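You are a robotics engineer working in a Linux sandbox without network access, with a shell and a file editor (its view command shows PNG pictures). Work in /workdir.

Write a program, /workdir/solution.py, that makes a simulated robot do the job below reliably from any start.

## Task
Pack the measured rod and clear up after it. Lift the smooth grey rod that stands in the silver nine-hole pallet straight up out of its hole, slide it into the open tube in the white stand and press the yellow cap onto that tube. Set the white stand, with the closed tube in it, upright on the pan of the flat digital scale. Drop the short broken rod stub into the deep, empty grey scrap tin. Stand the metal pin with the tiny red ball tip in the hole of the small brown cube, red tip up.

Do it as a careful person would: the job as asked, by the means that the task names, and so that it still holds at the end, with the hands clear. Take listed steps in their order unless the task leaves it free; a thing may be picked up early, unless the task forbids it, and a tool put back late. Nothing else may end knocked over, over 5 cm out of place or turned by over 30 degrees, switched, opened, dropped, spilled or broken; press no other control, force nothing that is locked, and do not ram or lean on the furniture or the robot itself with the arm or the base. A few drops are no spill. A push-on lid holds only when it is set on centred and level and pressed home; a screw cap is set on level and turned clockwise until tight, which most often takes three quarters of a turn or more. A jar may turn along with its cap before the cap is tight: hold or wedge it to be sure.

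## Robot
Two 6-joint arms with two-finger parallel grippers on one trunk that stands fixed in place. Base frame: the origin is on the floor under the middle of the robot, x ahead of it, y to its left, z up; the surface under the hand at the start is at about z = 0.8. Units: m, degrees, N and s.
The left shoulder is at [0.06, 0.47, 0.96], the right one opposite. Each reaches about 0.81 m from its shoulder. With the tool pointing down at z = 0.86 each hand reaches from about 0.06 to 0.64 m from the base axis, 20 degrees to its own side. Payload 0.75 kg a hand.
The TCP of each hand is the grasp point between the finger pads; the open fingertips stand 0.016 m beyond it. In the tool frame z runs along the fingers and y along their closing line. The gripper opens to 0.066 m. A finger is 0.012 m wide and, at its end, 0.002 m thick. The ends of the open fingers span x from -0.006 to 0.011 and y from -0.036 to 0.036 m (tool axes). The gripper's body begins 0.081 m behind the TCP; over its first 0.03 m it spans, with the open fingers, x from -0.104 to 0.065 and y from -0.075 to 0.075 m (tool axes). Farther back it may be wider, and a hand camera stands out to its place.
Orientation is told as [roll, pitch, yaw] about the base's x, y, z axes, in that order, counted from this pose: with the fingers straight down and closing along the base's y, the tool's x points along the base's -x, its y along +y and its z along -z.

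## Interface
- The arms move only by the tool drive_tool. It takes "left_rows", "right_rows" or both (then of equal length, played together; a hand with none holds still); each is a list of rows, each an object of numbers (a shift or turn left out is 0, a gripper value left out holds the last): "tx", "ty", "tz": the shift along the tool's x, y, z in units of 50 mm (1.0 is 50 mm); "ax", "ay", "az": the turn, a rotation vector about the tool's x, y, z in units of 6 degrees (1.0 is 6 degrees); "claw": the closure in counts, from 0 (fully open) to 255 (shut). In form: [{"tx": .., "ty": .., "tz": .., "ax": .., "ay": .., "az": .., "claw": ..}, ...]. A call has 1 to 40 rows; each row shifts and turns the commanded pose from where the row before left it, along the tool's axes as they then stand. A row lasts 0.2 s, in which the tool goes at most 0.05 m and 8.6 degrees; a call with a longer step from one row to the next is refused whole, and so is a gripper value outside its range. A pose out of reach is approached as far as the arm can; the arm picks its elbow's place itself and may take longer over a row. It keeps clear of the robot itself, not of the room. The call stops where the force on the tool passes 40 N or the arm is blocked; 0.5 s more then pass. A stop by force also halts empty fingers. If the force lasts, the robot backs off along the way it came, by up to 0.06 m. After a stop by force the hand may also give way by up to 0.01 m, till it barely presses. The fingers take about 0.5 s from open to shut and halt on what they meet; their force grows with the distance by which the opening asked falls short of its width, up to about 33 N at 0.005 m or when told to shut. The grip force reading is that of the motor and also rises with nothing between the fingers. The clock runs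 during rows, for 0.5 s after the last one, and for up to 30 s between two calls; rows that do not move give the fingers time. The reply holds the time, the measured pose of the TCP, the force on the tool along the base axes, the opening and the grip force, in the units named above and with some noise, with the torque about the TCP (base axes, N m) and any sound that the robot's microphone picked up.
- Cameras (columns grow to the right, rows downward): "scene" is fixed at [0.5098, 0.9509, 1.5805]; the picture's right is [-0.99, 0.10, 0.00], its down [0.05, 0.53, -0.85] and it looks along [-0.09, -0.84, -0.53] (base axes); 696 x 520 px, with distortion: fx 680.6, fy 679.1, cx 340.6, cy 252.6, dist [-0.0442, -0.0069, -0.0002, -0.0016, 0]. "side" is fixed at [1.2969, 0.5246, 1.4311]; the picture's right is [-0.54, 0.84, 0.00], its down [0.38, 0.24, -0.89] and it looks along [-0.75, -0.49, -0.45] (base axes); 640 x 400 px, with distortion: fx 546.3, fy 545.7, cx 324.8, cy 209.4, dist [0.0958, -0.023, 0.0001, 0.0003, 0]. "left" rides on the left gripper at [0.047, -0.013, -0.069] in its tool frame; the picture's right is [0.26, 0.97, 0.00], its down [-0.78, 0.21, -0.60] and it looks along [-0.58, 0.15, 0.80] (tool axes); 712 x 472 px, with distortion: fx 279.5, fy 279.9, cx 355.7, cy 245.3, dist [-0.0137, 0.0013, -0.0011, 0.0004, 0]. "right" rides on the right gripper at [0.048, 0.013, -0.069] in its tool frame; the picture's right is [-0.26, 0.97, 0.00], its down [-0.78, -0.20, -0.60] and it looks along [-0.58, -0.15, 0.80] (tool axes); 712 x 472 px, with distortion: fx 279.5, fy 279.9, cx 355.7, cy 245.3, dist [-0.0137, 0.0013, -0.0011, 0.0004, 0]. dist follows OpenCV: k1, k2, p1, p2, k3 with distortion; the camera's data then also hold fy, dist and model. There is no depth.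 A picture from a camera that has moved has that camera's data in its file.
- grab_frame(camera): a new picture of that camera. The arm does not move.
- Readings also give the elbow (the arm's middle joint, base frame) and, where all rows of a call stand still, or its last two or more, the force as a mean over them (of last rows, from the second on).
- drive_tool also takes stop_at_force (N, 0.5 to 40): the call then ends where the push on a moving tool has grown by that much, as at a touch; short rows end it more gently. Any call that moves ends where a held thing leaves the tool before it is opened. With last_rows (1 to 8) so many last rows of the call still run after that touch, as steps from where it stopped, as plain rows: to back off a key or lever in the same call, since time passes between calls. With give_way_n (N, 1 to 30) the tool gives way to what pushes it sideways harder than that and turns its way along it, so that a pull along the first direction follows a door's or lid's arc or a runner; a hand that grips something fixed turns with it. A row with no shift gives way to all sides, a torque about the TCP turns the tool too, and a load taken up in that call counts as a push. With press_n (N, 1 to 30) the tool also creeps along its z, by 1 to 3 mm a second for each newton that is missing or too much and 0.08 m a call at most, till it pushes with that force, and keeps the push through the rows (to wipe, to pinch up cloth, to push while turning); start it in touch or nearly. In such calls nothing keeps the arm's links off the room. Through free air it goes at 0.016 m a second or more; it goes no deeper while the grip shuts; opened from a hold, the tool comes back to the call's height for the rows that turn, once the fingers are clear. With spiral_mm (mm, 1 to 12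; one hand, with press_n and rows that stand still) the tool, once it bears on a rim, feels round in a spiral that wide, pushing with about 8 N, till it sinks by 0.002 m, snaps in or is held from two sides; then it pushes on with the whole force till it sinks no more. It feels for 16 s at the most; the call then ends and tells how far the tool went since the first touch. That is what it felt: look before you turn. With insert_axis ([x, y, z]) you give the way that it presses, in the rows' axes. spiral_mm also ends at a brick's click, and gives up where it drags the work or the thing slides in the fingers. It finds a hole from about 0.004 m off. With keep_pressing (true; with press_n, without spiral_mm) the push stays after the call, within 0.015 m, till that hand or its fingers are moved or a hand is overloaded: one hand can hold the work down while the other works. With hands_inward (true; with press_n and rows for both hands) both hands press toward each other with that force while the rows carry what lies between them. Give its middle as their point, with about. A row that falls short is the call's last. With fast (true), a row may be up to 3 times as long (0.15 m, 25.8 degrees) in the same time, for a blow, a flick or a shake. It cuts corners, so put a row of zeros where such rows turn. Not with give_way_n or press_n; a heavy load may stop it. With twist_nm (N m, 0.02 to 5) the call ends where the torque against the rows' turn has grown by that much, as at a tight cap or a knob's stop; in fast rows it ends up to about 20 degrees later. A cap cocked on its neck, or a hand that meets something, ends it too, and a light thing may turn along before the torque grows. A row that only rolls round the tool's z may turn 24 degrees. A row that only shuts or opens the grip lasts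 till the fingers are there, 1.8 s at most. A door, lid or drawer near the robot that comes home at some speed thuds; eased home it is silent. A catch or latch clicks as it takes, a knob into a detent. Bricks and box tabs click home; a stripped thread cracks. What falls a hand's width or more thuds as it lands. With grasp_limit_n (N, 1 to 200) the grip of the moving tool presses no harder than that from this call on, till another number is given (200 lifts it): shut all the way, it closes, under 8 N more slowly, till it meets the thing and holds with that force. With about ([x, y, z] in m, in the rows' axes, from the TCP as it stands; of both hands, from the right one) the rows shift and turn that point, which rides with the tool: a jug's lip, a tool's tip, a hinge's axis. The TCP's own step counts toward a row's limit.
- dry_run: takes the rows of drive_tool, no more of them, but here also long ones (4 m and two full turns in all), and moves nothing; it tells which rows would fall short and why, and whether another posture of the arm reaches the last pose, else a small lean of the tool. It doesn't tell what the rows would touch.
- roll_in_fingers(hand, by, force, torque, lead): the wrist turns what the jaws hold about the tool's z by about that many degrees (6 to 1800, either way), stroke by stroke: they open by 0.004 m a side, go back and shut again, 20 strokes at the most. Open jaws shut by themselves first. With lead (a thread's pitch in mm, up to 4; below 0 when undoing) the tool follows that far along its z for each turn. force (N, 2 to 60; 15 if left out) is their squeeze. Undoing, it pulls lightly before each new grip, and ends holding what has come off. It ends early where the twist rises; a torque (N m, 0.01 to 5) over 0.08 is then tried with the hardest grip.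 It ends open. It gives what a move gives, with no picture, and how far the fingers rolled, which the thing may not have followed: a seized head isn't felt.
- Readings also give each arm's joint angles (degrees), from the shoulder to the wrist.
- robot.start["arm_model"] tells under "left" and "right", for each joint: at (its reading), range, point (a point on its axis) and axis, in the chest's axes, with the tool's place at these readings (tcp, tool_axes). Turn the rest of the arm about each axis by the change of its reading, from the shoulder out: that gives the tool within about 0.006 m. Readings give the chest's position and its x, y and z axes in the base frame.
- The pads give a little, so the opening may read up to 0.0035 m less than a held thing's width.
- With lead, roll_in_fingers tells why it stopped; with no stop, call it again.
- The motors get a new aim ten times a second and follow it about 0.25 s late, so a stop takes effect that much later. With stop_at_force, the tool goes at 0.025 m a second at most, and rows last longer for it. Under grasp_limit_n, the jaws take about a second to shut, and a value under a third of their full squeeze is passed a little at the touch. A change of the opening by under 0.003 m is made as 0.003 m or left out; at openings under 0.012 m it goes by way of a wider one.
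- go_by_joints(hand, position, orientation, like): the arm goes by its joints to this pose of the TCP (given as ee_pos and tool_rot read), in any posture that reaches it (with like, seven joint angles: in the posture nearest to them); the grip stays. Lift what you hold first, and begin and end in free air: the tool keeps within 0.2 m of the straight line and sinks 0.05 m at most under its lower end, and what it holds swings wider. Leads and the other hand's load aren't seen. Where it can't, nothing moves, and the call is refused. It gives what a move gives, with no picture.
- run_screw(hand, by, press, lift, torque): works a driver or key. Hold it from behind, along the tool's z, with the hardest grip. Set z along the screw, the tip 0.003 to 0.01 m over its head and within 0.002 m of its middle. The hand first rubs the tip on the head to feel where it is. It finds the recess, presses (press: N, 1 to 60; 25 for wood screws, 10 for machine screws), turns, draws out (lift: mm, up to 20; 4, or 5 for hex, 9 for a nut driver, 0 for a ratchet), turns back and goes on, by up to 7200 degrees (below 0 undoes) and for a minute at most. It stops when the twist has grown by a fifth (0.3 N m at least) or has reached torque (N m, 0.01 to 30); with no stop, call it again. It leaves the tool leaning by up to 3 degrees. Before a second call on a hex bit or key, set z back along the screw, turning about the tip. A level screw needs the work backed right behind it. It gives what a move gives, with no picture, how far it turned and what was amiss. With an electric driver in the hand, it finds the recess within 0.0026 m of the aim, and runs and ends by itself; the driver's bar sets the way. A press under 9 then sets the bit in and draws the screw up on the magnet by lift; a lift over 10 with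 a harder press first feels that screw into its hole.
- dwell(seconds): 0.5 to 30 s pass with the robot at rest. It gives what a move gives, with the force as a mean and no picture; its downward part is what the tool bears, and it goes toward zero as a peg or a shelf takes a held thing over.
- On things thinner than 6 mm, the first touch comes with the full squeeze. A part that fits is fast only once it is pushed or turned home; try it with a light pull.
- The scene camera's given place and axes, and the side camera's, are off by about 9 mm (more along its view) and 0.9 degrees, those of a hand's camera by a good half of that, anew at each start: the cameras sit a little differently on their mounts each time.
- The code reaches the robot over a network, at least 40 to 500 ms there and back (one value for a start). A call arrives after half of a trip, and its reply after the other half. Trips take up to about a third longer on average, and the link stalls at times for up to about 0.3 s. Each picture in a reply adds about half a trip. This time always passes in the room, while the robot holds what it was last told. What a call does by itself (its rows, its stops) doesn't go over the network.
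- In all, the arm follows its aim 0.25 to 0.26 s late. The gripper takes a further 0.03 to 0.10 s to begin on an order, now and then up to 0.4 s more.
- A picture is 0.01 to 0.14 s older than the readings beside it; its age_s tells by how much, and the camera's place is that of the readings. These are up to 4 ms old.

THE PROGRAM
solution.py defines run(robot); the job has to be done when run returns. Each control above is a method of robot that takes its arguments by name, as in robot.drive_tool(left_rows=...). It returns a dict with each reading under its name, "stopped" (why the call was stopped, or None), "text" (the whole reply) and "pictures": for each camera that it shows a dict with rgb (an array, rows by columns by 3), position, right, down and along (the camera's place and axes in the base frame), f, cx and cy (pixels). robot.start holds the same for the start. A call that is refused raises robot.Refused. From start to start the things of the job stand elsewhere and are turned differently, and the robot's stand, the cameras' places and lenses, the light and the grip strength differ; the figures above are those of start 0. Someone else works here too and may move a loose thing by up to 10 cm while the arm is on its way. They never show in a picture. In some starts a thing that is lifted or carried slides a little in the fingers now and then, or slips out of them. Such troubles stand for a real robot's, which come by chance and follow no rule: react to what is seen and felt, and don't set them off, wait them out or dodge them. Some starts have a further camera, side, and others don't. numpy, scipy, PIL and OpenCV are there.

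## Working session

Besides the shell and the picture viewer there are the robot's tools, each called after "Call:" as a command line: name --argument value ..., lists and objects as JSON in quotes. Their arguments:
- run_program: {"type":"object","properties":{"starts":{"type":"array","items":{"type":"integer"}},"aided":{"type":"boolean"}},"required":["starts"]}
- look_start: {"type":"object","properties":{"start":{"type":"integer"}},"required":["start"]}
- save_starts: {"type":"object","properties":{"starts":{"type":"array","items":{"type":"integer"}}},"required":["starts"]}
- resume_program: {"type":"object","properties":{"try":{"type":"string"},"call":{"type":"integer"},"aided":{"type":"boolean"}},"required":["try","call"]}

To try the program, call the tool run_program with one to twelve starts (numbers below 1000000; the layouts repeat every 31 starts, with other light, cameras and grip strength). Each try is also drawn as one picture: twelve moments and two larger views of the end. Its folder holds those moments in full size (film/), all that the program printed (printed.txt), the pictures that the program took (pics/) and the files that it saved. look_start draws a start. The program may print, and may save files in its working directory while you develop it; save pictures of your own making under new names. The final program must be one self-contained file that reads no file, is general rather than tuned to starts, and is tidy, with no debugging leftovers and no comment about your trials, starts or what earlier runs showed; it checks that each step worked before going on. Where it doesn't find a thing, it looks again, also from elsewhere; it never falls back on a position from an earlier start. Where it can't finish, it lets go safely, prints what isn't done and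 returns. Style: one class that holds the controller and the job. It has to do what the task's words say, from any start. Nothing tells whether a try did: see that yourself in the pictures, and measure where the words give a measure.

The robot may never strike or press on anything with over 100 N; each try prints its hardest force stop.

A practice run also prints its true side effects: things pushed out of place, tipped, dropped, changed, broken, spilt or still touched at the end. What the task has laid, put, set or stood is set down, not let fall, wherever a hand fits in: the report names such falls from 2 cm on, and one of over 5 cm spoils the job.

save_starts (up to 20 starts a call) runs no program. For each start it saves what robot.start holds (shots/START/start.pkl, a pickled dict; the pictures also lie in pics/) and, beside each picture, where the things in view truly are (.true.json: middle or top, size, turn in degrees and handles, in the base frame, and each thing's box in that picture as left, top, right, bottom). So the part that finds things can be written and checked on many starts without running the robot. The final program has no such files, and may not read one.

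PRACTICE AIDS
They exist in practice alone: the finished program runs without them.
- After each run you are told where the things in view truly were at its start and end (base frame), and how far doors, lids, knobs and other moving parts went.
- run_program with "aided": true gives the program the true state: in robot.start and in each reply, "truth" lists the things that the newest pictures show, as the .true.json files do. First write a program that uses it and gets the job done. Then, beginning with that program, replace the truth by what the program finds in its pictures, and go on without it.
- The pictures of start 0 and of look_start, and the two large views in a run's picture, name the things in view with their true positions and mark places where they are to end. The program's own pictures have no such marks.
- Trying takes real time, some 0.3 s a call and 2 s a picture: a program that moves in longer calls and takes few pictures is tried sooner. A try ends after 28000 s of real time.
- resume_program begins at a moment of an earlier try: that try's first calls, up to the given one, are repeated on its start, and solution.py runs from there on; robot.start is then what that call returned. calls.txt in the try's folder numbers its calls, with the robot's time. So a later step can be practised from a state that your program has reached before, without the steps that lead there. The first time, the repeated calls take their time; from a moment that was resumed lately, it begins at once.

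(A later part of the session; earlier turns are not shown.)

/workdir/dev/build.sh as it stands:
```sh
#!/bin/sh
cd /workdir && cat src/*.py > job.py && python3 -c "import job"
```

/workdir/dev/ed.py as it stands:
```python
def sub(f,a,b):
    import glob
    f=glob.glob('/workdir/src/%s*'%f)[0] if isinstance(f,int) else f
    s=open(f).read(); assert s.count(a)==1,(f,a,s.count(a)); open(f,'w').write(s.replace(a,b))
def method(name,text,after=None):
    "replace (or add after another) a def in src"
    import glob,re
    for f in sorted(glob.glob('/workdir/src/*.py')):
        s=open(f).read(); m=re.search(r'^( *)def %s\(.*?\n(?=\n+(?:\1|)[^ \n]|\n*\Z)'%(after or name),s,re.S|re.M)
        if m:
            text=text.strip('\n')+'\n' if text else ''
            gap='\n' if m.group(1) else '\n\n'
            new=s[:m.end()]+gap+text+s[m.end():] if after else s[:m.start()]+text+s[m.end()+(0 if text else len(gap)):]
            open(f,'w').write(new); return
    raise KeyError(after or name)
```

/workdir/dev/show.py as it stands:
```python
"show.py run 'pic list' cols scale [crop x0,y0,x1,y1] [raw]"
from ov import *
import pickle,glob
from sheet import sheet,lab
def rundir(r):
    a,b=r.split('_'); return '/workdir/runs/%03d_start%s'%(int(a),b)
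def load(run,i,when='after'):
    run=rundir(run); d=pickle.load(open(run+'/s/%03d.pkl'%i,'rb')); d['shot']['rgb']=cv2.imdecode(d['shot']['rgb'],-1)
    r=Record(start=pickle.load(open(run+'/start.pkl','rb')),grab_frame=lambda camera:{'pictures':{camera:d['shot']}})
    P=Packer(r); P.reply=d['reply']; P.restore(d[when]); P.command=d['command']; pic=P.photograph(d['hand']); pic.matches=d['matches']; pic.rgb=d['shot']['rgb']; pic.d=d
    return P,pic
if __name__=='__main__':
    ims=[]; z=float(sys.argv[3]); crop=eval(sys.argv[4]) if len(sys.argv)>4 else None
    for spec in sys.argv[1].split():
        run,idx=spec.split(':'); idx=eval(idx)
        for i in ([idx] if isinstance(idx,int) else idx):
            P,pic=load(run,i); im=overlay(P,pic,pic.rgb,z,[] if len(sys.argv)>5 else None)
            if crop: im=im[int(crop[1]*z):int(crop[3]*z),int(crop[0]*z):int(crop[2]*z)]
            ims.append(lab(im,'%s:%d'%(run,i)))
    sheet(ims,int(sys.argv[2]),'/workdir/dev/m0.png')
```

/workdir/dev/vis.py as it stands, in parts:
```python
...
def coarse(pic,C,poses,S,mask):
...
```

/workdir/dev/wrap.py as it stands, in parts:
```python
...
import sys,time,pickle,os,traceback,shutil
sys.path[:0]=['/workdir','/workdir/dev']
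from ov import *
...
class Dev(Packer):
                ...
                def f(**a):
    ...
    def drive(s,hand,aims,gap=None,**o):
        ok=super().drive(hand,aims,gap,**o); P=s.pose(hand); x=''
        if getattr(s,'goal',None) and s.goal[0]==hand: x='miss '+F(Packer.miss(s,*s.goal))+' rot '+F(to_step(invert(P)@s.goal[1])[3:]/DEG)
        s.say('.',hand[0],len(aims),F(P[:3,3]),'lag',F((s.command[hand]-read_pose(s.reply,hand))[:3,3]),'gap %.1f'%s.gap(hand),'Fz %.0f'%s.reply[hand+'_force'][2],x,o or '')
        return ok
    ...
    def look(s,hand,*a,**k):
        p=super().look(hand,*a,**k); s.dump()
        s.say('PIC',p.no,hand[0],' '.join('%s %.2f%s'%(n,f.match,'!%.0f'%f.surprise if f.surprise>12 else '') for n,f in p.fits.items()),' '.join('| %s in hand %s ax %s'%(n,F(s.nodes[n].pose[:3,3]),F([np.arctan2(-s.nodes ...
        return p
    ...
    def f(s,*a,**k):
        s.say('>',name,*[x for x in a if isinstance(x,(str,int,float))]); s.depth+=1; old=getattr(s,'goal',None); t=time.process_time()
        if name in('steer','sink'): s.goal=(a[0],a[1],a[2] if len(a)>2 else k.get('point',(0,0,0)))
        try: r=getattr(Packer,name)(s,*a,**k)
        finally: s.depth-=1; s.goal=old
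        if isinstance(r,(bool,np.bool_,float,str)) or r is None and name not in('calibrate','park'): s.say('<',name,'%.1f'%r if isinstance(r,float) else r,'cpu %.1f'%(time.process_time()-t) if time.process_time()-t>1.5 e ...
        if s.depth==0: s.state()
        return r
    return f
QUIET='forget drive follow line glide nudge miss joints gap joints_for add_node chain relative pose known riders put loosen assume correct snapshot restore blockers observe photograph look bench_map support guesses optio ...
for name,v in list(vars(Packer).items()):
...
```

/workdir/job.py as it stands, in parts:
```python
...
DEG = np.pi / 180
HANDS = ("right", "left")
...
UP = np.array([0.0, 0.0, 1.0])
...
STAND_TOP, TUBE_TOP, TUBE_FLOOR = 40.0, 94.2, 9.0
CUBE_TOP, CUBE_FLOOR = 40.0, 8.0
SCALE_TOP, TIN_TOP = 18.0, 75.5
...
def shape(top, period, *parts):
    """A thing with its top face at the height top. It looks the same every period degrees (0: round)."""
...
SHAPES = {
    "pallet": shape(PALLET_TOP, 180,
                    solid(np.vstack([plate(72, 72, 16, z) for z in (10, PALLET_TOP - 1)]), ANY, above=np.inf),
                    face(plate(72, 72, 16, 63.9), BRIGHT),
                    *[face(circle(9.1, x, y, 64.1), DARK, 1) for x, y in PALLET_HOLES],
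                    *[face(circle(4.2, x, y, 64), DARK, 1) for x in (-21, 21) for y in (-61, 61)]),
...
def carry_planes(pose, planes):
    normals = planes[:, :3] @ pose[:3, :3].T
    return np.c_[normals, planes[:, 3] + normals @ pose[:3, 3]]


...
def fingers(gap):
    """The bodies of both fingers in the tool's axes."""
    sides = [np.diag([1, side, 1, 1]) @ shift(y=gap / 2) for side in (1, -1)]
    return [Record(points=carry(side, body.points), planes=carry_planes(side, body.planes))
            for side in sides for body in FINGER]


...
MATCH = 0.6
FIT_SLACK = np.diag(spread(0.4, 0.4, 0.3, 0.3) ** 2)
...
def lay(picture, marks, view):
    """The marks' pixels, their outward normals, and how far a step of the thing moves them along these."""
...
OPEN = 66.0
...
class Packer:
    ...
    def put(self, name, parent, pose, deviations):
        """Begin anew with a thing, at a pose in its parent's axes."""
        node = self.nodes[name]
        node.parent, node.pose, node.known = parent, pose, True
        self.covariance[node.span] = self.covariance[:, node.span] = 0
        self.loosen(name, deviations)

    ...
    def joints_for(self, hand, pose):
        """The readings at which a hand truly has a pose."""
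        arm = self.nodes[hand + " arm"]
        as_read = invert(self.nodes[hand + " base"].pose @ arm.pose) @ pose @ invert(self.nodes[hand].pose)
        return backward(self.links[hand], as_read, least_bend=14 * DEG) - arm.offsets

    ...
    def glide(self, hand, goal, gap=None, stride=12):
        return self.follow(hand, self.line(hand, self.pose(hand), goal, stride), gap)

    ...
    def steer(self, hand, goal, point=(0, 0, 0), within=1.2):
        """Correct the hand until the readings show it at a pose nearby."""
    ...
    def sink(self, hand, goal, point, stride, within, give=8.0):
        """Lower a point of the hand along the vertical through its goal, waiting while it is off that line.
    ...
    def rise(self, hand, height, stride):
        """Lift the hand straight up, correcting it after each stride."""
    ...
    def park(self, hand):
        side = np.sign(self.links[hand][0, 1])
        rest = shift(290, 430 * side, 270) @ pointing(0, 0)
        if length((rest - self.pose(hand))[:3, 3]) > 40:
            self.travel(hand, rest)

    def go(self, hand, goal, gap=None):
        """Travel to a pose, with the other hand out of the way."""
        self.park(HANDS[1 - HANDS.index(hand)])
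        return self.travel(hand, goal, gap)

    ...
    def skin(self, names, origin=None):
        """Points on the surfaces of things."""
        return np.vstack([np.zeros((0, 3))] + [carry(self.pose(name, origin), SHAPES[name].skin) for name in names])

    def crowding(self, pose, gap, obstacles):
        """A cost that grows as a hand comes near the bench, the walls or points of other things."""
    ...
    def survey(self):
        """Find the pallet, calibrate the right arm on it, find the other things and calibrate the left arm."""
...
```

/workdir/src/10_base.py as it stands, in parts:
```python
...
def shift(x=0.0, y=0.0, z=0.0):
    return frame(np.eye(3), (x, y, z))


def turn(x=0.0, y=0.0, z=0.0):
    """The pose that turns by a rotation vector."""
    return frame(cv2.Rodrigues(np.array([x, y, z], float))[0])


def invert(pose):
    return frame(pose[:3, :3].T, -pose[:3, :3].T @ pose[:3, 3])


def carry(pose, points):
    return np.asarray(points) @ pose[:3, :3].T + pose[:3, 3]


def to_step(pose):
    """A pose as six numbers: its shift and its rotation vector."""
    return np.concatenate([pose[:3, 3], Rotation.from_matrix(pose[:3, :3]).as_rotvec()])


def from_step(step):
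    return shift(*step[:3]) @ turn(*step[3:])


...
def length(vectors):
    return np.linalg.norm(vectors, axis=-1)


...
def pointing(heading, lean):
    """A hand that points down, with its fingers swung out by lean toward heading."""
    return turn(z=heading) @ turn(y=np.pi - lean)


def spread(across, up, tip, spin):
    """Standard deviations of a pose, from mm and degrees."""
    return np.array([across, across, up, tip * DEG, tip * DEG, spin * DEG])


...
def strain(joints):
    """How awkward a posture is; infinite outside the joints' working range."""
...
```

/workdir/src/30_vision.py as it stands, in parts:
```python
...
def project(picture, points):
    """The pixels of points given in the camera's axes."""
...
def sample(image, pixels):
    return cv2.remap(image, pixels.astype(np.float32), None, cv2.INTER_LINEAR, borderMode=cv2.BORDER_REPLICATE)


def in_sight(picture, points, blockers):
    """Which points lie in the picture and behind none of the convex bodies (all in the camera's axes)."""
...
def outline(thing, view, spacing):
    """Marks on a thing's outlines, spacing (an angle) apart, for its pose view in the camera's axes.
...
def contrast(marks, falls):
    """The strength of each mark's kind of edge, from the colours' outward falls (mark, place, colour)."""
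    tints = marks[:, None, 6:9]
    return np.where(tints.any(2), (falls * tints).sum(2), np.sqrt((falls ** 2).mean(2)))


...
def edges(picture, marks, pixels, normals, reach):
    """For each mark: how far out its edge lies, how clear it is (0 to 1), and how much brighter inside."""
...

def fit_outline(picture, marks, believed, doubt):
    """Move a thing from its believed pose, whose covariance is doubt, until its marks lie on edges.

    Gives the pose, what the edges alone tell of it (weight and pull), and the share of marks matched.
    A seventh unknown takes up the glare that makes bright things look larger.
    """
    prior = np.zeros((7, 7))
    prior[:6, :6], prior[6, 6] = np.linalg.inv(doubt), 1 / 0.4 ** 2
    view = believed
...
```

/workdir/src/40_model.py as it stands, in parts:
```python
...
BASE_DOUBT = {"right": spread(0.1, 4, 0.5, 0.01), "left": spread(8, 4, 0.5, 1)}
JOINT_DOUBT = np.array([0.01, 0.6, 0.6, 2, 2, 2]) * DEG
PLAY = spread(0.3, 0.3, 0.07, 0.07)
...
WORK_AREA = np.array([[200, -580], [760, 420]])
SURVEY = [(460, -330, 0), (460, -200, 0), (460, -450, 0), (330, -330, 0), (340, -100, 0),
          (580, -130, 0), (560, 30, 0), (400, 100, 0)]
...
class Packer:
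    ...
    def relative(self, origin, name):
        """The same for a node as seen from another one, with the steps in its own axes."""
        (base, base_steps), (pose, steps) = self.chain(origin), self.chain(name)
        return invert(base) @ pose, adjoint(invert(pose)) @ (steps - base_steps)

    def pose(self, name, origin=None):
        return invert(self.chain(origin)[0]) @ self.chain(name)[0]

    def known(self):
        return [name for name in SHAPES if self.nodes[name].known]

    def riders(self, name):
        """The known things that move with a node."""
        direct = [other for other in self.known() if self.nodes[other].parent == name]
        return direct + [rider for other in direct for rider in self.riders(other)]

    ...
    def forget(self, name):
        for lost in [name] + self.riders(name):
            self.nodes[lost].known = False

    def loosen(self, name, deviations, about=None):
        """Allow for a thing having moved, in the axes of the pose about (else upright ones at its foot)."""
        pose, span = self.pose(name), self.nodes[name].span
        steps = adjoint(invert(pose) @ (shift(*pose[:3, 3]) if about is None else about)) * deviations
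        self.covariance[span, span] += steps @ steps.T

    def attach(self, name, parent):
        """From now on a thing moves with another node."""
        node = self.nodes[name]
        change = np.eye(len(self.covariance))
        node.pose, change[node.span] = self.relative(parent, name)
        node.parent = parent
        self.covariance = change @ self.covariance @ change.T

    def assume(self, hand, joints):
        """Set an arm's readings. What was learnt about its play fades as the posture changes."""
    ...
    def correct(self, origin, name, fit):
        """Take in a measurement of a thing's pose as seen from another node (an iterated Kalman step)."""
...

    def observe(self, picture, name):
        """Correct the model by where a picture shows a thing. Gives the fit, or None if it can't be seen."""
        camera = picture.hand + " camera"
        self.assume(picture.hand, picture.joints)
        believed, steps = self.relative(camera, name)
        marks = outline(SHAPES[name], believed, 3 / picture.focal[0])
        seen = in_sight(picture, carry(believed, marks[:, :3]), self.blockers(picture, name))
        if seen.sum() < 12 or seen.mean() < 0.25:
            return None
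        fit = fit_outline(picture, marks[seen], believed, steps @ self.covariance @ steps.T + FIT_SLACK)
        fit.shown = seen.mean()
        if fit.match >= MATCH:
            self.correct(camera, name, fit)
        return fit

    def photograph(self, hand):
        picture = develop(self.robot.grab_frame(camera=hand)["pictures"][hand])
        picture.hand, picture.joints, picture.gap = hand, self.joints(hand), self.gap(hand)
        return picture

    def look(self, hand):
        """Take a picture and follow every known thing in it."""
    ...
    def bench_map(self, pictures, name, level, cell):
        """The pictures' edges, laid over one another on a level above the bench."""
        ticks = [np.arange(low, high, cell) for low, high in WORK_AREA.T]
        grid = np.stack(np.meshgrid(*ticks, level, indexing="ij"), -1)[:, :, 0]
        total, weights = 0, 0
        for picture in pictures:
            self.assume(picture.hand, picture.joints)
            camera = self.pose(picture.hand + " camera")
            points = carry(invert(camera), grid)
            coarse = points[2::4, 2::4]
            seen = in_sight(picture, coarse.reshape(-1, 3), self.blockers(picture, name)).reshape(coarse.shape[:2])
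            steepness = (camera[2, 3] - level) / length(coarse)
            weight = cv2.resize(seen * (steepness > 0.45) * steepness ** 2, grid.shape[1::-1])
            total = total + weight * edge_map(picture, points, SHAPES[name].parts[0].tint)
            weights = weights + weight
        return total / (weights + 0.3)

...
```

```bash
cd /workdir && python3 - <<'E'
import sys; sys.path.insert(0,'/workdir/dev')
from ed import *
method('slide','''
def gradients(picture, marks, pixels, normals):
    """The strength of each mark's kind of edge at pixels (mark, place), across the outline and along it."""
    right, down = (sample(slope, pixels) for slope in picture.slopes)
    x, y = normals.astype(np.float32).T[:, :, None, None]
    return contrast(marks, -right * x - down * y).clip(0), np.abs(contrast(marks, right * y - down * x))


def scan(picture, marks, believed, doubt):
    """Try a grid of poses along the ways in which doubt moves the marks most, and give the best one."""
    marks = marks[::1 + len(marks) // 100]
    pixels, normals, _ = lay(picture, marks, believed)
    ways = np.linalg.cholesky(doubt).T
    moves = 100 * np.array([project(picture, carry(believed @ from_step(way / 100), marks[:, :3])) - pixels
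                            for way in ways])
    mixes, sizes, _ = np.linalg.svd(moves.reshape(6, -1) / np.sqrt(len(marks)), full_matrices=False)
    counts = np.minimum((sizes[:3] * [2, 2, 1]).astype(int), [28, 28, 3])
    ticks = [3 * np.arange(-count, count + 1) / max(count, 1) for count in counts]
    trials = np.stack(np.meshgrid(*ticks), -1).reshape(-1, 3) @ mixes[:, :3].T
    across, along = gradients(picture, marks, pixels[:, None] + trials @ moves.transpose(1, 0, 2), normals)
    score = (across ** 2 / (across ** 2 + 4 * along ** 2 + picture.grain ** 2)).mean(0)
    return believed @ from_step(trials[np.argmax(score * (1 - length(trials) ** 2 / 80))] @ ways)
''')
method('fit_outline','''
def fit_outline(picture, marks, view, believed, doubt):
    """Move a thing from the pose view until its marks lie on edges; doubt is the covariance of believed.

    Gives the pose, what the edges alone tell of it (weight and pull), and the share of marks matched.
    A seventh unknown takes up the glare that makes bright things look larger.
    """
    prior = np.zeros((7, 7))
    prior[:6, :6], prior[6, 6] = np.linalg.inv(doubt), 1 / 0.4 ** 2
    slopes = lay(picture, marks, view)[2]
    widest = np.sqrt(((slopes @ doubt) * slopes).sum(1).max())
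    trust = min(1, 25 / len(marks)) / 0.3 ** 2
    for reach in np.r_[np.geomspace(np.clip(widest, 3, 7), 2, 4), 2]:
        pixels, normals, slopes = lay(picture, marks, view)
        offsets, clear, glare = edges(picture, marks, pixels, normals, reach)
        slopes = np.c_[slopes, glare]
        back = np.r_[to_step(invert(view) @ believed), 0]
        step = np.zeros(7)
        for width in (0.6, 0.4, 0.3, 0.3):
            weighted = slopes.T * trust * clear / (1 + ((offsets - slopes @ step) / (width * reach)) ** 2)
            weight, pull = weighted @ slopes, weighted @ offsets
            step = np.linalg.solve(weight + prior, pull + prior @ back)
        last, view = view, view @ from_step(step[:6])
    across, along = gradients(picture, marks, (pixels + offsets[:, None] * normals)[:, None], normals)
    near = np.abs(offsets - slopes @ step) < 0.8 + 0.2 * length(slopes[:, :3])
    groups = marks[:, 9].astype(int)
    counts = np.bincount(groups)
    shares = np.bincount(groups, near & (clear > 0) & (across > 1.5 * along)[:, 0]) / np.maximum(counts, 1)
    leak = weight[:6, 6] / (weight[6, 6] + prior[6, 6])
    surprise = back @ prior @ back
    return Record(view=last, weight=weight[:6, :6] - np.outer(leak, weight[6, :6]), pull=pull[:6] - leak * pull[6],
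                  match=np.average(shares, weights=np.minimum(counts, 12)) * (surprise < 40), surprise=surprise)
''')
method('blockers','''
    def blockers(self, picture, name, bench):
        """The bodies that may hide a thing, as planes in the axes of a camera that sees the bench at a pose."""
        bodies = [(invert(self.nodes[picture.hand + " camera"].pose), fingers(picture.gap), 1.5)]
        bodies += [(bench @ self.pose(other), SHAPES[other].solids, 0.7) for other in self.known() if other != name]
        return [carry_planes(pose, part.planes + [0, 0, 0, margin]) for pose, parts, margin in bodies for part in parts]

    def marks_in_sight(self, picture, name, view):
        """The marks of a thing that a picture shows if it has the pose view, and their share."""
        marks = outline(SHAPES[name], view, 3 / picture.focal[0])
        seen = in_sight(picture, carry(view, marks[:, :3]), self.blockers(picture, name, view @ invert(self.pose(name))))
        return marks[seen], seen.mean() if seen.sum() >= 12 else 0.0
''')
method('observe','''
    def observe(self, picture, name):
        """Correct the model by where a picture shows a thing. Gives the fit, or None if it can't be seen."""
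        camera = picture.hand + " camera"
        self.assume(picture.hand, picture.joints)
        believed, steps = self.relative(camera, name)
        doubt = steps @ self.covariance @ steps.T
        doubt += FIT_SLACK + 0.003 * np.diag(np.diag(doubt))
        marks, shown = self.marks_in_sight(picture, name, believed)
        if shown < 0.25:
            return None
        view = scan(picture, marks, believed, doubt)
        marks, shown = self.marks_in_sight(picture, name, view)
        if shown < 0.25:
            return None
        fit = fit_outline(picture, marks, view, believed, doubt)
        fit.shown = shown
        if fit.match >= MATCH:
            self.correct(camera, name, fit)
        return fit
''')
sub(40,'''            seen = in_sight(picture, coarse.reshape(-1, 3), self.blockers(picture, name)).reshape(coarse.shape[:2])''',
'''            seen = in_sight(picture, coarse.reshape(-1, 3), self.blockers(picture, name, invert(camera)))''')
sub(40,'cv2.resize(seen * (steep','cv2.resize(seen.reshape(steepness.shape) * (steep')
sub(40,'[0.01, 0.6, 0.6, 2, 2, 2]','[0.01, 0.6, 0.6, 3, 2, 2.5]')
sub(40,'''SURVEY = [(460, -330, 0), (460, -200, 0), (460, -450, 0), (330, -330, 0), (340, -100, 0),''','''PAD = np.array([1.0, 0.0, 4.0])
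SURVEY = [(460, -330, 0), (460, -450, 0), (330, -330, 0), (460, -200, 0), (340, -100, 0),''')
E
cat > src/60_job.py <<'E'

    # ------------------------------------------------------------ handling

    def plan(self, name, grips, goals, opening, hands=HANDS):
        """Choose the hand and the grip (a pose in the thing's axes) that best take a thing to one of its goals.

        Grips and goals come with a cost each.
        """
        start = self.pose(name)
        others = self.skin(set(self.known()) - {name, *self.riders(name)})
        picks = [(cost + strain(self.joints_for(hand, start @ grip)), hand, grip) for hand in hands for cost, grip in grips]
        best, choice = np.inf, None
        for cost, hand, grip in sorted(picks, key=lambda pick: pick[0]):
            if cost >= best:
                break
            cost += self.crowding(start @ grip, opening, others)
            if cost < best:
                cost += self.best_goal(hand, grip, goals, opening, others)[0]
            if cost < best:
                best, choice = cost, (hand, grip)
        return choice

    def best_goal(self, hand, grip, goals, opening, others):
        ranked = [(cost + strain(self.joints_for(hand, goal @ grip)), goal) for cost, goal in goals]
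        best = np.inf, None
        for cost, goal in sorted(ranked, key=lambda entry: entry[0]):
            if cost >= best[0]:
                break
            best = min(best, (cost + self.crowding(goal @ grip, opening, others), goal), key=lambda entry: entry[0])
        return best

    def centre_in_hand(self, hand, name):
        """The shut fingers have drawn a thing's axis into the plane between them."""
        self.attach(name, hand)
        self.loosen(name, np.array([0.5, 3, 0.5, 3 * DEG, 0.7 * DEG, 3 * DEG]), self.pose(hand))
        view = self.nodes[name].pose
        points = np.array([[0, 0, 0], UP * SHAPES[name].top] + [[50, 0, 0]] * (SHAPES[name].period > 0))
        slopes = np.c_[np.tile(view[1, :3], (len(points), 1)), np.cross(points, view[1, :3])] / 0.3
        self.correct(hand, name, Record(view=view, weight=slopes.T @ slopes, pull=slopes.T @ carry(view, points)[:, 1] / -0.3))

    def pick(self, hand, name, grip, opening, lift):
        above = max(30, self.skin([name])[:, 2].max() + 30 - (self.pose(name) @ grip)[2, 3])
        self.go(hand, shift(z=above) @ self.pose(name) @ grip, opening)
        self.loosen(name, spread(1.5, 0.2, 0.1, 1))
        self.look(hand)
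        self.steer(hand, shift(z=above - 12) @ self.pose(name) @ grip, within=3)
        self.glide(hand, shift(z=7) @ self.pose(name) @ grip)
        self.loosen(name, spread(1, 0.2, 0.1, 1))
        self.look(hand)
        self.sink(hand, self.pose(name) @ grip, PAD, 4, 2)
        self.steer(hand, self.pose(name) @ grip, PAD, 1.2)
        self.drive(hand, [], 0)
        self.centre_in_hand(hand, name)
        self.look(hand)
        self.rise(hand, lift, 9)

    def check_load(self, hand, name, target):
        self.loosen(name, np.array([1.5, 0.1, 1.5, 0.1 * DEG, 2 * DEG, 0.1 * DEG]), self.pose(hand))
        self.loosen(target, spread(1, 0.2, 0.1, 1))
        return self.look(hand)

    def bring(self, hand, name, target, goals, opening):
        others = self.skin(set(self.known()) - set(self.riders(hand)))
        seat = invert(self.pose(target)) @ self.best_goal(hand, self.pose(hand, name), goals, opening, others)[1]
        return lambda above: shift(z=above) @ self.pose(target) @ seat @ self.pose(hand, name)

    def round_grips(self, height, leans, liked):
        return [(((lean - liked) / 15) ** 2, shift(z=height) @ pointing(heading * DEG, lean * DEG) @ shift(*-PAD))
                for heading in range(0, 360, 15) for lean in leans]

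    def round_goals(self, target, height):
        return [(0, self.pose(target) @ shift(z=height) @ turn(z=yaw * DEG)) for yaw in range(0, 360, 15)]

    def insert(self, hand, name, target, aim, depth, within):
        self.go(hand, aim(depth + 30))
        self.check_load(hand, name, target)
        foot = lambda: self.nodes[name].pose[:3, 3]
        self.steer(hand, aim(depth + 14), foot(), 3)
        self.check_load(hand, name, target)
        self.sink(hand, aim(depth + 4), foot(), 3, 2 * within)
        self.look(hand)
        left = self.sink(hand, aim(depth - 5), foot(), 2, within)
        self.check_load(hand, name, target)
        return left

    def pack_rod(self):
        goals = self.round_goals("tube", 21)
        hand, grip = self.plan("rod", self.round_grips(89, (15, 25, 35, 45), 22), goals, 36, ["right"])
        self.pick(hand, "rod", grip, 36, 26)
        aim = self.bring(hand, "rod", "tube", goals, 30)
        if self.insert(hand, "rod", "tube", aim, TUBE_TOP - 21, 0.6) < 2:
            self.sink(hand, aim(0), carry(self.nodes["rod"].pose, UP * 30), 8, 2)
        self.look(hand)
        self.drive(hand, [], 34)
        self.put("rod", "tube", shift(z=TUBE_FLOOR), spread(1, 1, 1, 1))
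        self.glide(hand, shift(z=35) @ self.pose(hand))
        self.loosen("stand", spread(1.5, 0.2, 0.1, 1))
        self.loosen("tube", spread(0.5, 0.2, 0.5, 1))
        self.look(hand)

    def cap_tube(self):
        goals = self.round_goals("tube", 84)
        hand, grip = self.plan("cap", self.round_grips(20, (5, 15, 25, 35), 15), goals, 50, ["right"])
        self.pick(hand, "cap", grip, 50, 5)
        aim = self.bring(hand, "cap", "tube", goals, 44)
        self.insert(hand, "cap", "tube", aim, 25, 0.8)
        self.sink(hand, aim(-5), self.nodes["cap"].pose[:3, 3], 3, 0.6, give=40)
        self.check_load(hand, "cap", "tube")
        self.attach("cap", "tube")
        self.drive(hand, [], 50)
        self.glide(hand, shift(z=35) @ self.pose(hand))
        self.loosen("stand", spread(1.5, 0.2, 0.1, 1))
        self.loosen("tube", spread(0.5, 0.2, 0.5, 1))
        self.loosen("cap", spread(0.5, 2, 1, 1))
        self.look(hand)

    def weigh_stand(self):
        grips = [(((lean - 35) / 20) ** 2 + ((back - 15) / 15) ** 2,
                  turn(z=end) @ shift(-back, 0, 27) @ pointing(0, lean * DEG) @ shift(*-PAD))
                 for end in (0, np.pi) for lean in (35, 45, 50) for back in (15, 25)]
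        goals = [((x * x + y * y) / 20 ** 2 + 2 * np.sin(2 * yaw * DEG) ** 2,
                  self.pose("scale") @ shift(18 + x, y, SCALE_TOP) @ turn(z=yaw * DEG))
                 for x in (-20, -10, 0) for y in (-20, -10, 0, 10, 20) for yaw in range(0, 360, 15)]
        hand, grip = self.plan("stand", grips, goals, 60, ["right"])
        self.pick(hand, "stand", grip, 60, 20)
        aim = self.bring(hand, "stand", "scale", goals, 60)
        self.go(hand, aim(35))
        self.check_load(hand, "stand", "scale")
        self.steer(hand, aim(14), within=3)
        self.sink(hand, aim(-5), self.nodes["stand"].pose[:3, 3], 4, 3, give=5)
        self.look(hand)
        self.attach("stand", "scale")
        self.drive(hand, [], OPEN)
        self.glide(hand, shift(z=60) @ self.pose(hand) @ shift(z=-40))
        self.loosen("stand", spread(1.5, 1, 1, 1))
        self.look(hand)

    def scrap_stub(self):
        goals = self.round_goals("tin", 40)
        hand, grip = self.plan("stub", self.round_grips(20, (0, 10, 20, 30), 5), goals, 32)
        self.pick(hand, "stub", grip, 36, 5)
        aim = self.bring(hand, "stub", "tin", goals, 24)
        self.go(hand, aim(60))
        self.check_load(hand, "stub", "tin")
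        self.steer(hand, aim(40), within=3)
        self.glide(hand, aim(0))
        self.look(hand)
        self.drive(hand, [], 24)
        self.forget("stub")
        self.glide(hand, shift(z=60) @ self.pose(hand))
        self.look(hand)

    def stand_pin(self):
        goals = self.round_goals("cube", CUBE_FLOOR + 2)
        up = self.pose("pin")[2, :3]
        grips = [(((lean - 45) / 15) ** 2, shift(z=50) @ pointing(np.arctan2(-up[1], -up[0]), lean * DEG) @ shift(*-PAD))
                 for lean in (40, 45, 50, 55, 60)]
        hand, grip = self.plan("pin", grips, goals, 32, ["right"])
        self.pick(hand, "pin", grip, 32, 8)
        aim = self.bring(hand, "pin", "cube", goals, 30)
        if self.insert(hand, "pin", "cube", aim, CUBE_TOP - CUBE_FLOOR - 2, 0.35) < 2:
            self.sink(hand, aim(0), carry(self.nodes["pin"].pose, UP * 10), 5, 1.5)
        self.look(hand)
        self.drive(hand, [], 34)
        self.put("pin", "cube", shift(z=CUBE_FLOOR), spread(0.5, 1, 1, 1))
        self.glide(hand, shift(z=30) @ self.pose(hand) @ shift(z=-40))
        self.loosen("cube", spread(1.5, 0.2, 0.1, 1))
        self.look(hand)

    def work(self):
        self.survey()
        self.pack_rod()
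        self.cap_tube()
        self.weigh_stand()
        self.scrap_stub()
        self.stand_pin()
        for hand in HANDS:
            self.park(hand)
E
dev/build.sh; sed -i "s/^QUIET='forget/QUIET='marks_in_sight best_goal round_grips round_goals attach centre_in_hand bring check_load forget/" dev/wrap.py
cat > dev/t2.py <<'E'
from show import *
import time
for run,i in (('9_27',4),('9_27',5),('9_27',15),('9_27',17),('9_13',15),('9_0',15),('9_7',15),('9_0',2),('9_7',2),('9_13',2)):
    P,pic=load(run,i,'before'); t=time.time(); p=P.look(pic.hand)
    print(run,i,'%.2f'%(time.time()-t),' '.join('%s %.2f/%.2f!%.0f'%(n,f.match,f.shown,f.surprise) for n,f in p.fits.items()))
E
cd dev; OMP_NUM_THREADS=1 python3 t2.py
```

```text
9_27 4 0.13 pallet 0.79/0.94!4
9_27 5 0.09 pallet 0.79/0.94!4
9_27 15 0.40 scale 0.96/0.94!6 stand 1.00/0.50!1 cube 0.98/1.00!1 cap 1.00/1.00!0 tube 0.60/0.61!1 stub 1.00/0.43!1
9_27 17 0.08 scale 1.00/0.62!30 stand 0.97/0.45!6 cube 1.00/1.00!1 tin 0.89/1.00!3 cap 1.00/1.00!0
9_13 15 0.31 scale 0.95/1.00!10 stand 1.00/0.48!1 tin 0.93/0.36!5 cap 1.00/1.00!5 tube 0.59/1.00!1
9_0 15 0.28 pallet 0.98/0.63!3 scale 0.99/0.88!2 stand 1.00/0.56!1 tube 0.83/0.32!0 rod 0.68/0.42!0 pin 0.85/1.00!4
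9_7 15 0.29 scale 0.99/0.93!3 stand 1.00/0.57!1 cap 1.00/0.46!0 pin 0.67/0.97!3 stub 0.92/1.00!1
9_0 2 0.08 pallet 0.93/1.00!2
9_7 2 0.06 pallet 0.88/1.00!2
9_13 2 0.08 pallet 0.85/1.00!6
```

Call:
run_program --starts '[0,22,13]' --aided true

```text
start 0: the program ran to its end; ended at 338 s after 197 calls; force stops 1, the hardest at 40 N; side effects: none; picture: runs/010_start0/film.png
truly, at the start (base frame, m): carbide rod blank middle [0.519, -0.22, 0.894], turned -180.0 degrees; yellow cap packing tube top [0.55, -0.094, 0.809], turned -180.0 degrees; packing tube middle [0.55, -0.094, 0.85], turned -180.0 degrees; tube stand middle [0.55, -0.094, 0.82], turned -180.0 degrees; flat digital scale pan top [0.588, 0.056, 0.818], turned -90.0 degrees; broken rod stub middle [0.432, -0.009, 0.815], turned -173.0 degrees; carbide scrap tin middle [0.396, 0.154, 0.838], turned 104.0 degrees; ruby tipped master pin middle [0.455, -0.224, 0.869], turned -180.0 degrees; master pin stand bore top [0.37, -0.144, 0.808], turned -180.0 degrees; master pin stand middle [0.37, -0.144, 0.82], turned -180.0 degrees; tube cap middle [0.42, -0.074, 0.814], turned -180.0 degrees; aluminium rod pallet middle [0.482, -0.262, 0.833], turned -180.0 degrees; flat digital scale tare button middle [0.484, 0.001, 0.819], slid to -0.0 (shut 0.0, open 0.002); oil felt tin middle [0.38, 0.336, 0.808], turned -180.0 degrees; flat digital scale middle [0.57, 0.056, 0.809], turned -90.0 degrees
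truly, at the end (base frame, m): carbide rod blank middle [0.591, 0.048, 0.878], turned -139.0 degrees; yellow cap packing tube top [0.59, 0.048, 0.827], turned -148.0 degrees; packing tube middle [0.59, 0.048, 0.868], turned -148.0 degrees; tube stand middle [0.59, 0.047, 0.838], turned -150.0 degrees; flat digital scale pan top [0.588, 0.056, 0.818], turned -90.0 degrees; broken rod stub middle [0.432, -0.009, 0.815], turned -173.0 degrees; carbide scrap tin middle [0.396, 0.154, 0.838], turned 104.0 degrees; ruby tipped master pin middle [0.454, -0.224, 0.869], turned 180.0 degrees; master pin stand bore top [0.37, -0.144, 0.808], turned -180.0 degrees; tube cap middle [0.592, 0.044, 0.923], turned -58.0 degrees; flat digital scale tare button middle [0.484, 0.001, 0.819], slid to -0.0 (shut 0.0, open 0.002); flat digital scale middle [0.57, 0.056, 0.809], turned -90.0 degrees; master pin stand middle [0.37, -0.144, 0.82], turned -180.0 degrees; felt oiling block middle [0.39, 0.456, 0.812], turned -165.0 degrees; rubber stamp middle [0.4, 0.55, 0.839], turned -100.0 degrees; oil felt tin middle [0.38, 0.336, 0.808], turned -180.0 degrees
truly, parts that move: flat digital scale tare button slides from 0 (shut) to 2 (open) mm: -0 at the start, -0 to -0 on the way, -0 at the end; ink pad lid turns from 0 (shut) to 180 (open) degrees: 180 at the start, 180 to 180 on the way, 180 at the end; machine hatch door slides from 0 (shut) to 370 (open) mm: 0 at the start, 0 to 0 on the way, 0 at the end
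n
    try: body(P)
         ~~~~^^^
  File "/workdir/dev/wrap.py", line 59, in <lambda>
    def main(robot,body=lambda P:P.work()):
                                 ~~~~~~^^
  File "/workdir/job.py", line 1125, in work
    self.scrap_stub()
    ~~~~~~~~~~~~~~~^^
  File "/workdir/dev/wrap.py", line 50, in f
    try: r=getattr(Packer,name)(s,*a,**k)
           ~~~~~~~~~~~~~~~~~~~~^^^^^^^^^^
  File "/workdir/job.py", line 1090, in scrap_stub
    hand, grip = self.plan("stub", self.round_grips(20, (0, 10, 20, 30), 5), goals, 32)
    ^^^^^^^^^^
TypeError: cannot unpack non-iterable NoneType object

start 22: the program ran to its end; ended at 272 s after 184 calls; force stops 0; side effects: none; picture: runs/010_start22/film.png
truly, at the start (base frame, m): carbide rod blank middle [0.469, -0.26, 0.894], turned -180.0 degrees; yellow cap packing tube top [0.5, -0.134, 0.809], turned -180.0 degrees; packing tube middle [0.5, -0.134, 0.85], turned -180.0 degrees; tube stand middle [0.5, -0.134, 0.82], turned -180.0 degrees; flat digital scale pan top [0.538, 0.016, 0.818], turned -90.0 degrees; broken rod stub middle [0.372, -0.007, 0.815], turned 145.0 degrees; carbide scrap tin middle [0.338, 0.123, 0.838], turned 28.0 degrees; ruby tipped master pin middle [0.405, -0.264, 0.869], turned -180.0 degrees; master pin stand bore top [0.32, -0.184, 0.808], turned -180.0 degrees; aluminium rod pallet middle [0.432, -0.302, 0.833], turned -180.0 degrees; master pin stand middle [0.32, -0.184, 0.82], turned -180.0 degrees; tube cap middle [0.37, -0.114, 0.814], turned -180.0 degrees; flat digital scale tare button middle [0.434, -0.039, 0.819], slid to -0.0 (shut 0.0, open 0.002); oil felt tin middle [0.33, 0.296, 0.808], turned -180.0 degrees; flat digital scale middle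 [0.52, 0.016, 0.809], turned -90.0 degrees; felt oiling block middle [0.34, 0.416, 0.812], turned -165.0 degrees
truly, at the end (base frame, m): carbide rod blank middle [0.499, -0.197, 0.805], turned 84.0 degrees; yellow cap packing tube top [0.538, 0.007, 0.827], turned -82.0 degrees; packing tube middle [0.538, 0.007, 0.868], turned -82.0 degrees; tube stand middle [0.538, 0.007, 0.838], turned -105.0 degrees; flat digital scale pan top [0.538, 0.016, 0.818], turned -90.0 degrees; broken rod stub middle [0.372, -0.007, 0.815], turned 145.0 degrees; carbide scrap tin middle [0.338, 0.123, 0.838], turned 28.0 degrees; ruby tipped master pin middle [0.404, -0.264, 0.869], turned 180.0 degrees; master pin stand bore top [0.32, -0.184, 0.808], turned -180.0 degrees; tube cap middle [0.537, 0.007, 0.901], turned -37.0 degrees; flat digital scale middle [0.52, 0.016, 0.809], turned -90.0 degrees; flat digital scale tare button middle [0.434, -0.039, 0.819], slid to -0.0 (shut 0.0, open 0.002); rubber stamp middle [0.35, 0.5, 0.839], turned -100.0 degrees; felt oiling block middle [0.34, 0.416, 0.812], turned -165.0 degrees; steel setting block middle [0.732, -0.182, 0.811], turned -180.0 degrees; master pin stand middle [0.32, -0.184, 0.82], turned -180.0 degrees
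truly, parts that move: flat digital scale tare button slides from 0 (shut) to 2 (open) mm: -0 at the start, -0 to -0 on the way, -0 at the end; ink pad lid turns from 0 (shut) to 180 (open) degrees: 180 at the start, 180 to 180 on the way, 180 at the end; machine hatch door slides from 0 (shut) to 370 (open) mm: 0 at the start, 0 to 0 on the way, 0 at the end
n
    try: body(P)
         ~~~~^^^
  File "/workdir/dev/wrap.py", line 59, in <lambda>
    def main(robot,body=lambda P:P.work()):
                                 ~~~~~~^^
  File "/workdir/job.py", line 1125, in work
    self.scrap_stub()
    ~~~~~~~~~~~~~~~^^
  File "/workdir/dev/wrap.py", line 50, in f
    try: r=getattr(Packer,name)(s,*a,**k)
           ~~~~~~~~~~~~~~~~~~~~^^^^^^^^^^
  File "/workdir/job.py", line 1090, in scrap_stub
    hand, grip = self.plan("stub", self.round_grips(20, (0, 10, 20, 30), 5), goals, 32)
    ^^^^^^^^^^
TypeError: cannot unpack non-iterable NoneType object

start 13: the program ran to its end; ended at 281 s after 189 calls; force stops 0; side effects: none; picture: runs/010_start13/film.png
truly, at the start (base frame, m): carbide rod blank middle [0.519, -0.385, 0.894], turned -180.0 degrees; yellow cap packing tube top [0.55, -0.258, 0.809], turned -180.0 degrees; packing tube middle [0.55, -0.258, 0.85], turned -180.0 degrees; tube stand middle [0.55, -0.258, 0.82], turned -180.0 degrees; flat digital scale pan top [0.588, -0.108, 0.818], turned -90.0 degrees; broken rod stub middle [0.391, -0.099, 0.815], turned 83.0 degrees; carbide scrap tin middle [0.383, -0.024, 0.838], turned -169.0 degrees; ruby tipped master pin middle [0.455, -0.389, 0.869], turned -180.0 degrees; master pin stand bore top [0.37, -0.308, 0.808], turned -180.0 degrees; rubber stamp middle [0.4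, 0.55, 0.839], turned -100.0 degrees; bench brush middle [0.617, 0.497, 0.822], turned -160.0 degrees; felt oiling block middle [0.39, 0.292, 0.812], turned -165.0 degrees; ink pad lid middle [0.415, 0.677, 0.803], turned to 180.0 degrees (shut 0.0, open 180.0); machine hatch door middle [0.39, -0.645, 1.366], slid to 0.0 (shut 0.0, open 0.37); ink pad middle [0.415, 0.749, 0.807], turned -180.0 degrees; marker pen middle [0.65, 0.64, 0.809], turned -168.0 degrees
truly, at the end (base frame, m): carbide rod blank middle [0.519, -0.385, 0.894], turned -177.0 degrees; yellow cap packing tube top [0.589, -0.107, 0.827], turned 177.0 degrees; packing tube middle [0.589, -0.107, 0.868], turned 177.0 degrees; tube stand middle [0.589, -0.107, 0.838], turned 179.0 degrees; flat digital scale pan top [0.588, -0.108, 0.818], turned -90.0 degrees; broken rod stub middle [0.391, -0.099, 0.815], turned 83.0 degrees; carbide scrap tin middle [0.383, -0.024, 0.838], turned -169.0 degrees; ruby tipped master pin middle [0.454, -0.389, 0.869], turned 180.0 degrees; master pin stand bore top [0.37, -0.308, 0.808], turned -180.0 degrees; flat digital scale middle [0.57, -0.108, 0.809], turned -90.0 degrees; flat digital scale tare button middle [0.484, -0.163, 0.819], slid to -0.0 (shut 0.0, open 0.002); steel setting block middle [0.782, -0.132, 0.811], turned -180.0 degrees; rubber stamp middle [0.4, 0.55, 0.839], turned -100.0 degrees; master pin stand middle [0.37, -0.308, 0.82], turned -180.0 degrees; felt oiling block middle [0.39, 0.292, 0.812], turned -165.0 degrees; tube cap middle [0.627, -0.384, 0.814], turned -5.0 degrees
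truly, parts that move: ink pad lid turns from 0 (shut) to 180 (open) degrees: 180 at the start, 180 to 180 on the way, 180 at the end; machine hatch door slides from 0 (shut) to 370 (open) mm: 0 at the start, 0 to 0 on the way, 0 at the end; flat digital scale tare button slides from 0 (shut) to 2 (open) mm: -0 at the start, -0 to -0 on the way, -0 at the end
n
    try: body(P)
         ~~~~^^^
  File "/workdir/dev/wrap.py", line 59, in <lambda>
    def main(robot,body=lambda P:P.work()):
                                 ~~~~~~^^
  File "/workdir/job.py", line 1125, in work
    self.scrap_stub()
    ~~~~~~~~~~~~~~~^^
  File "/workdir/dev/wrap.py", line 50, in f
    try: r=getattr(Packer,name)(s,*a,**k)
           ~~~~~~~~~~~~~~~~~~~~^^^^^^^^^^
  File "/workdir/job.py", line 1090, in scrap_stub
    hand, grip = self.plan("stub", self.round_grips(20, (0, 10, 20, 30), 5), goals, 32)
    ^^^^^^^^^^
TypeError: cannot unpack non-iterable NoneType object
```

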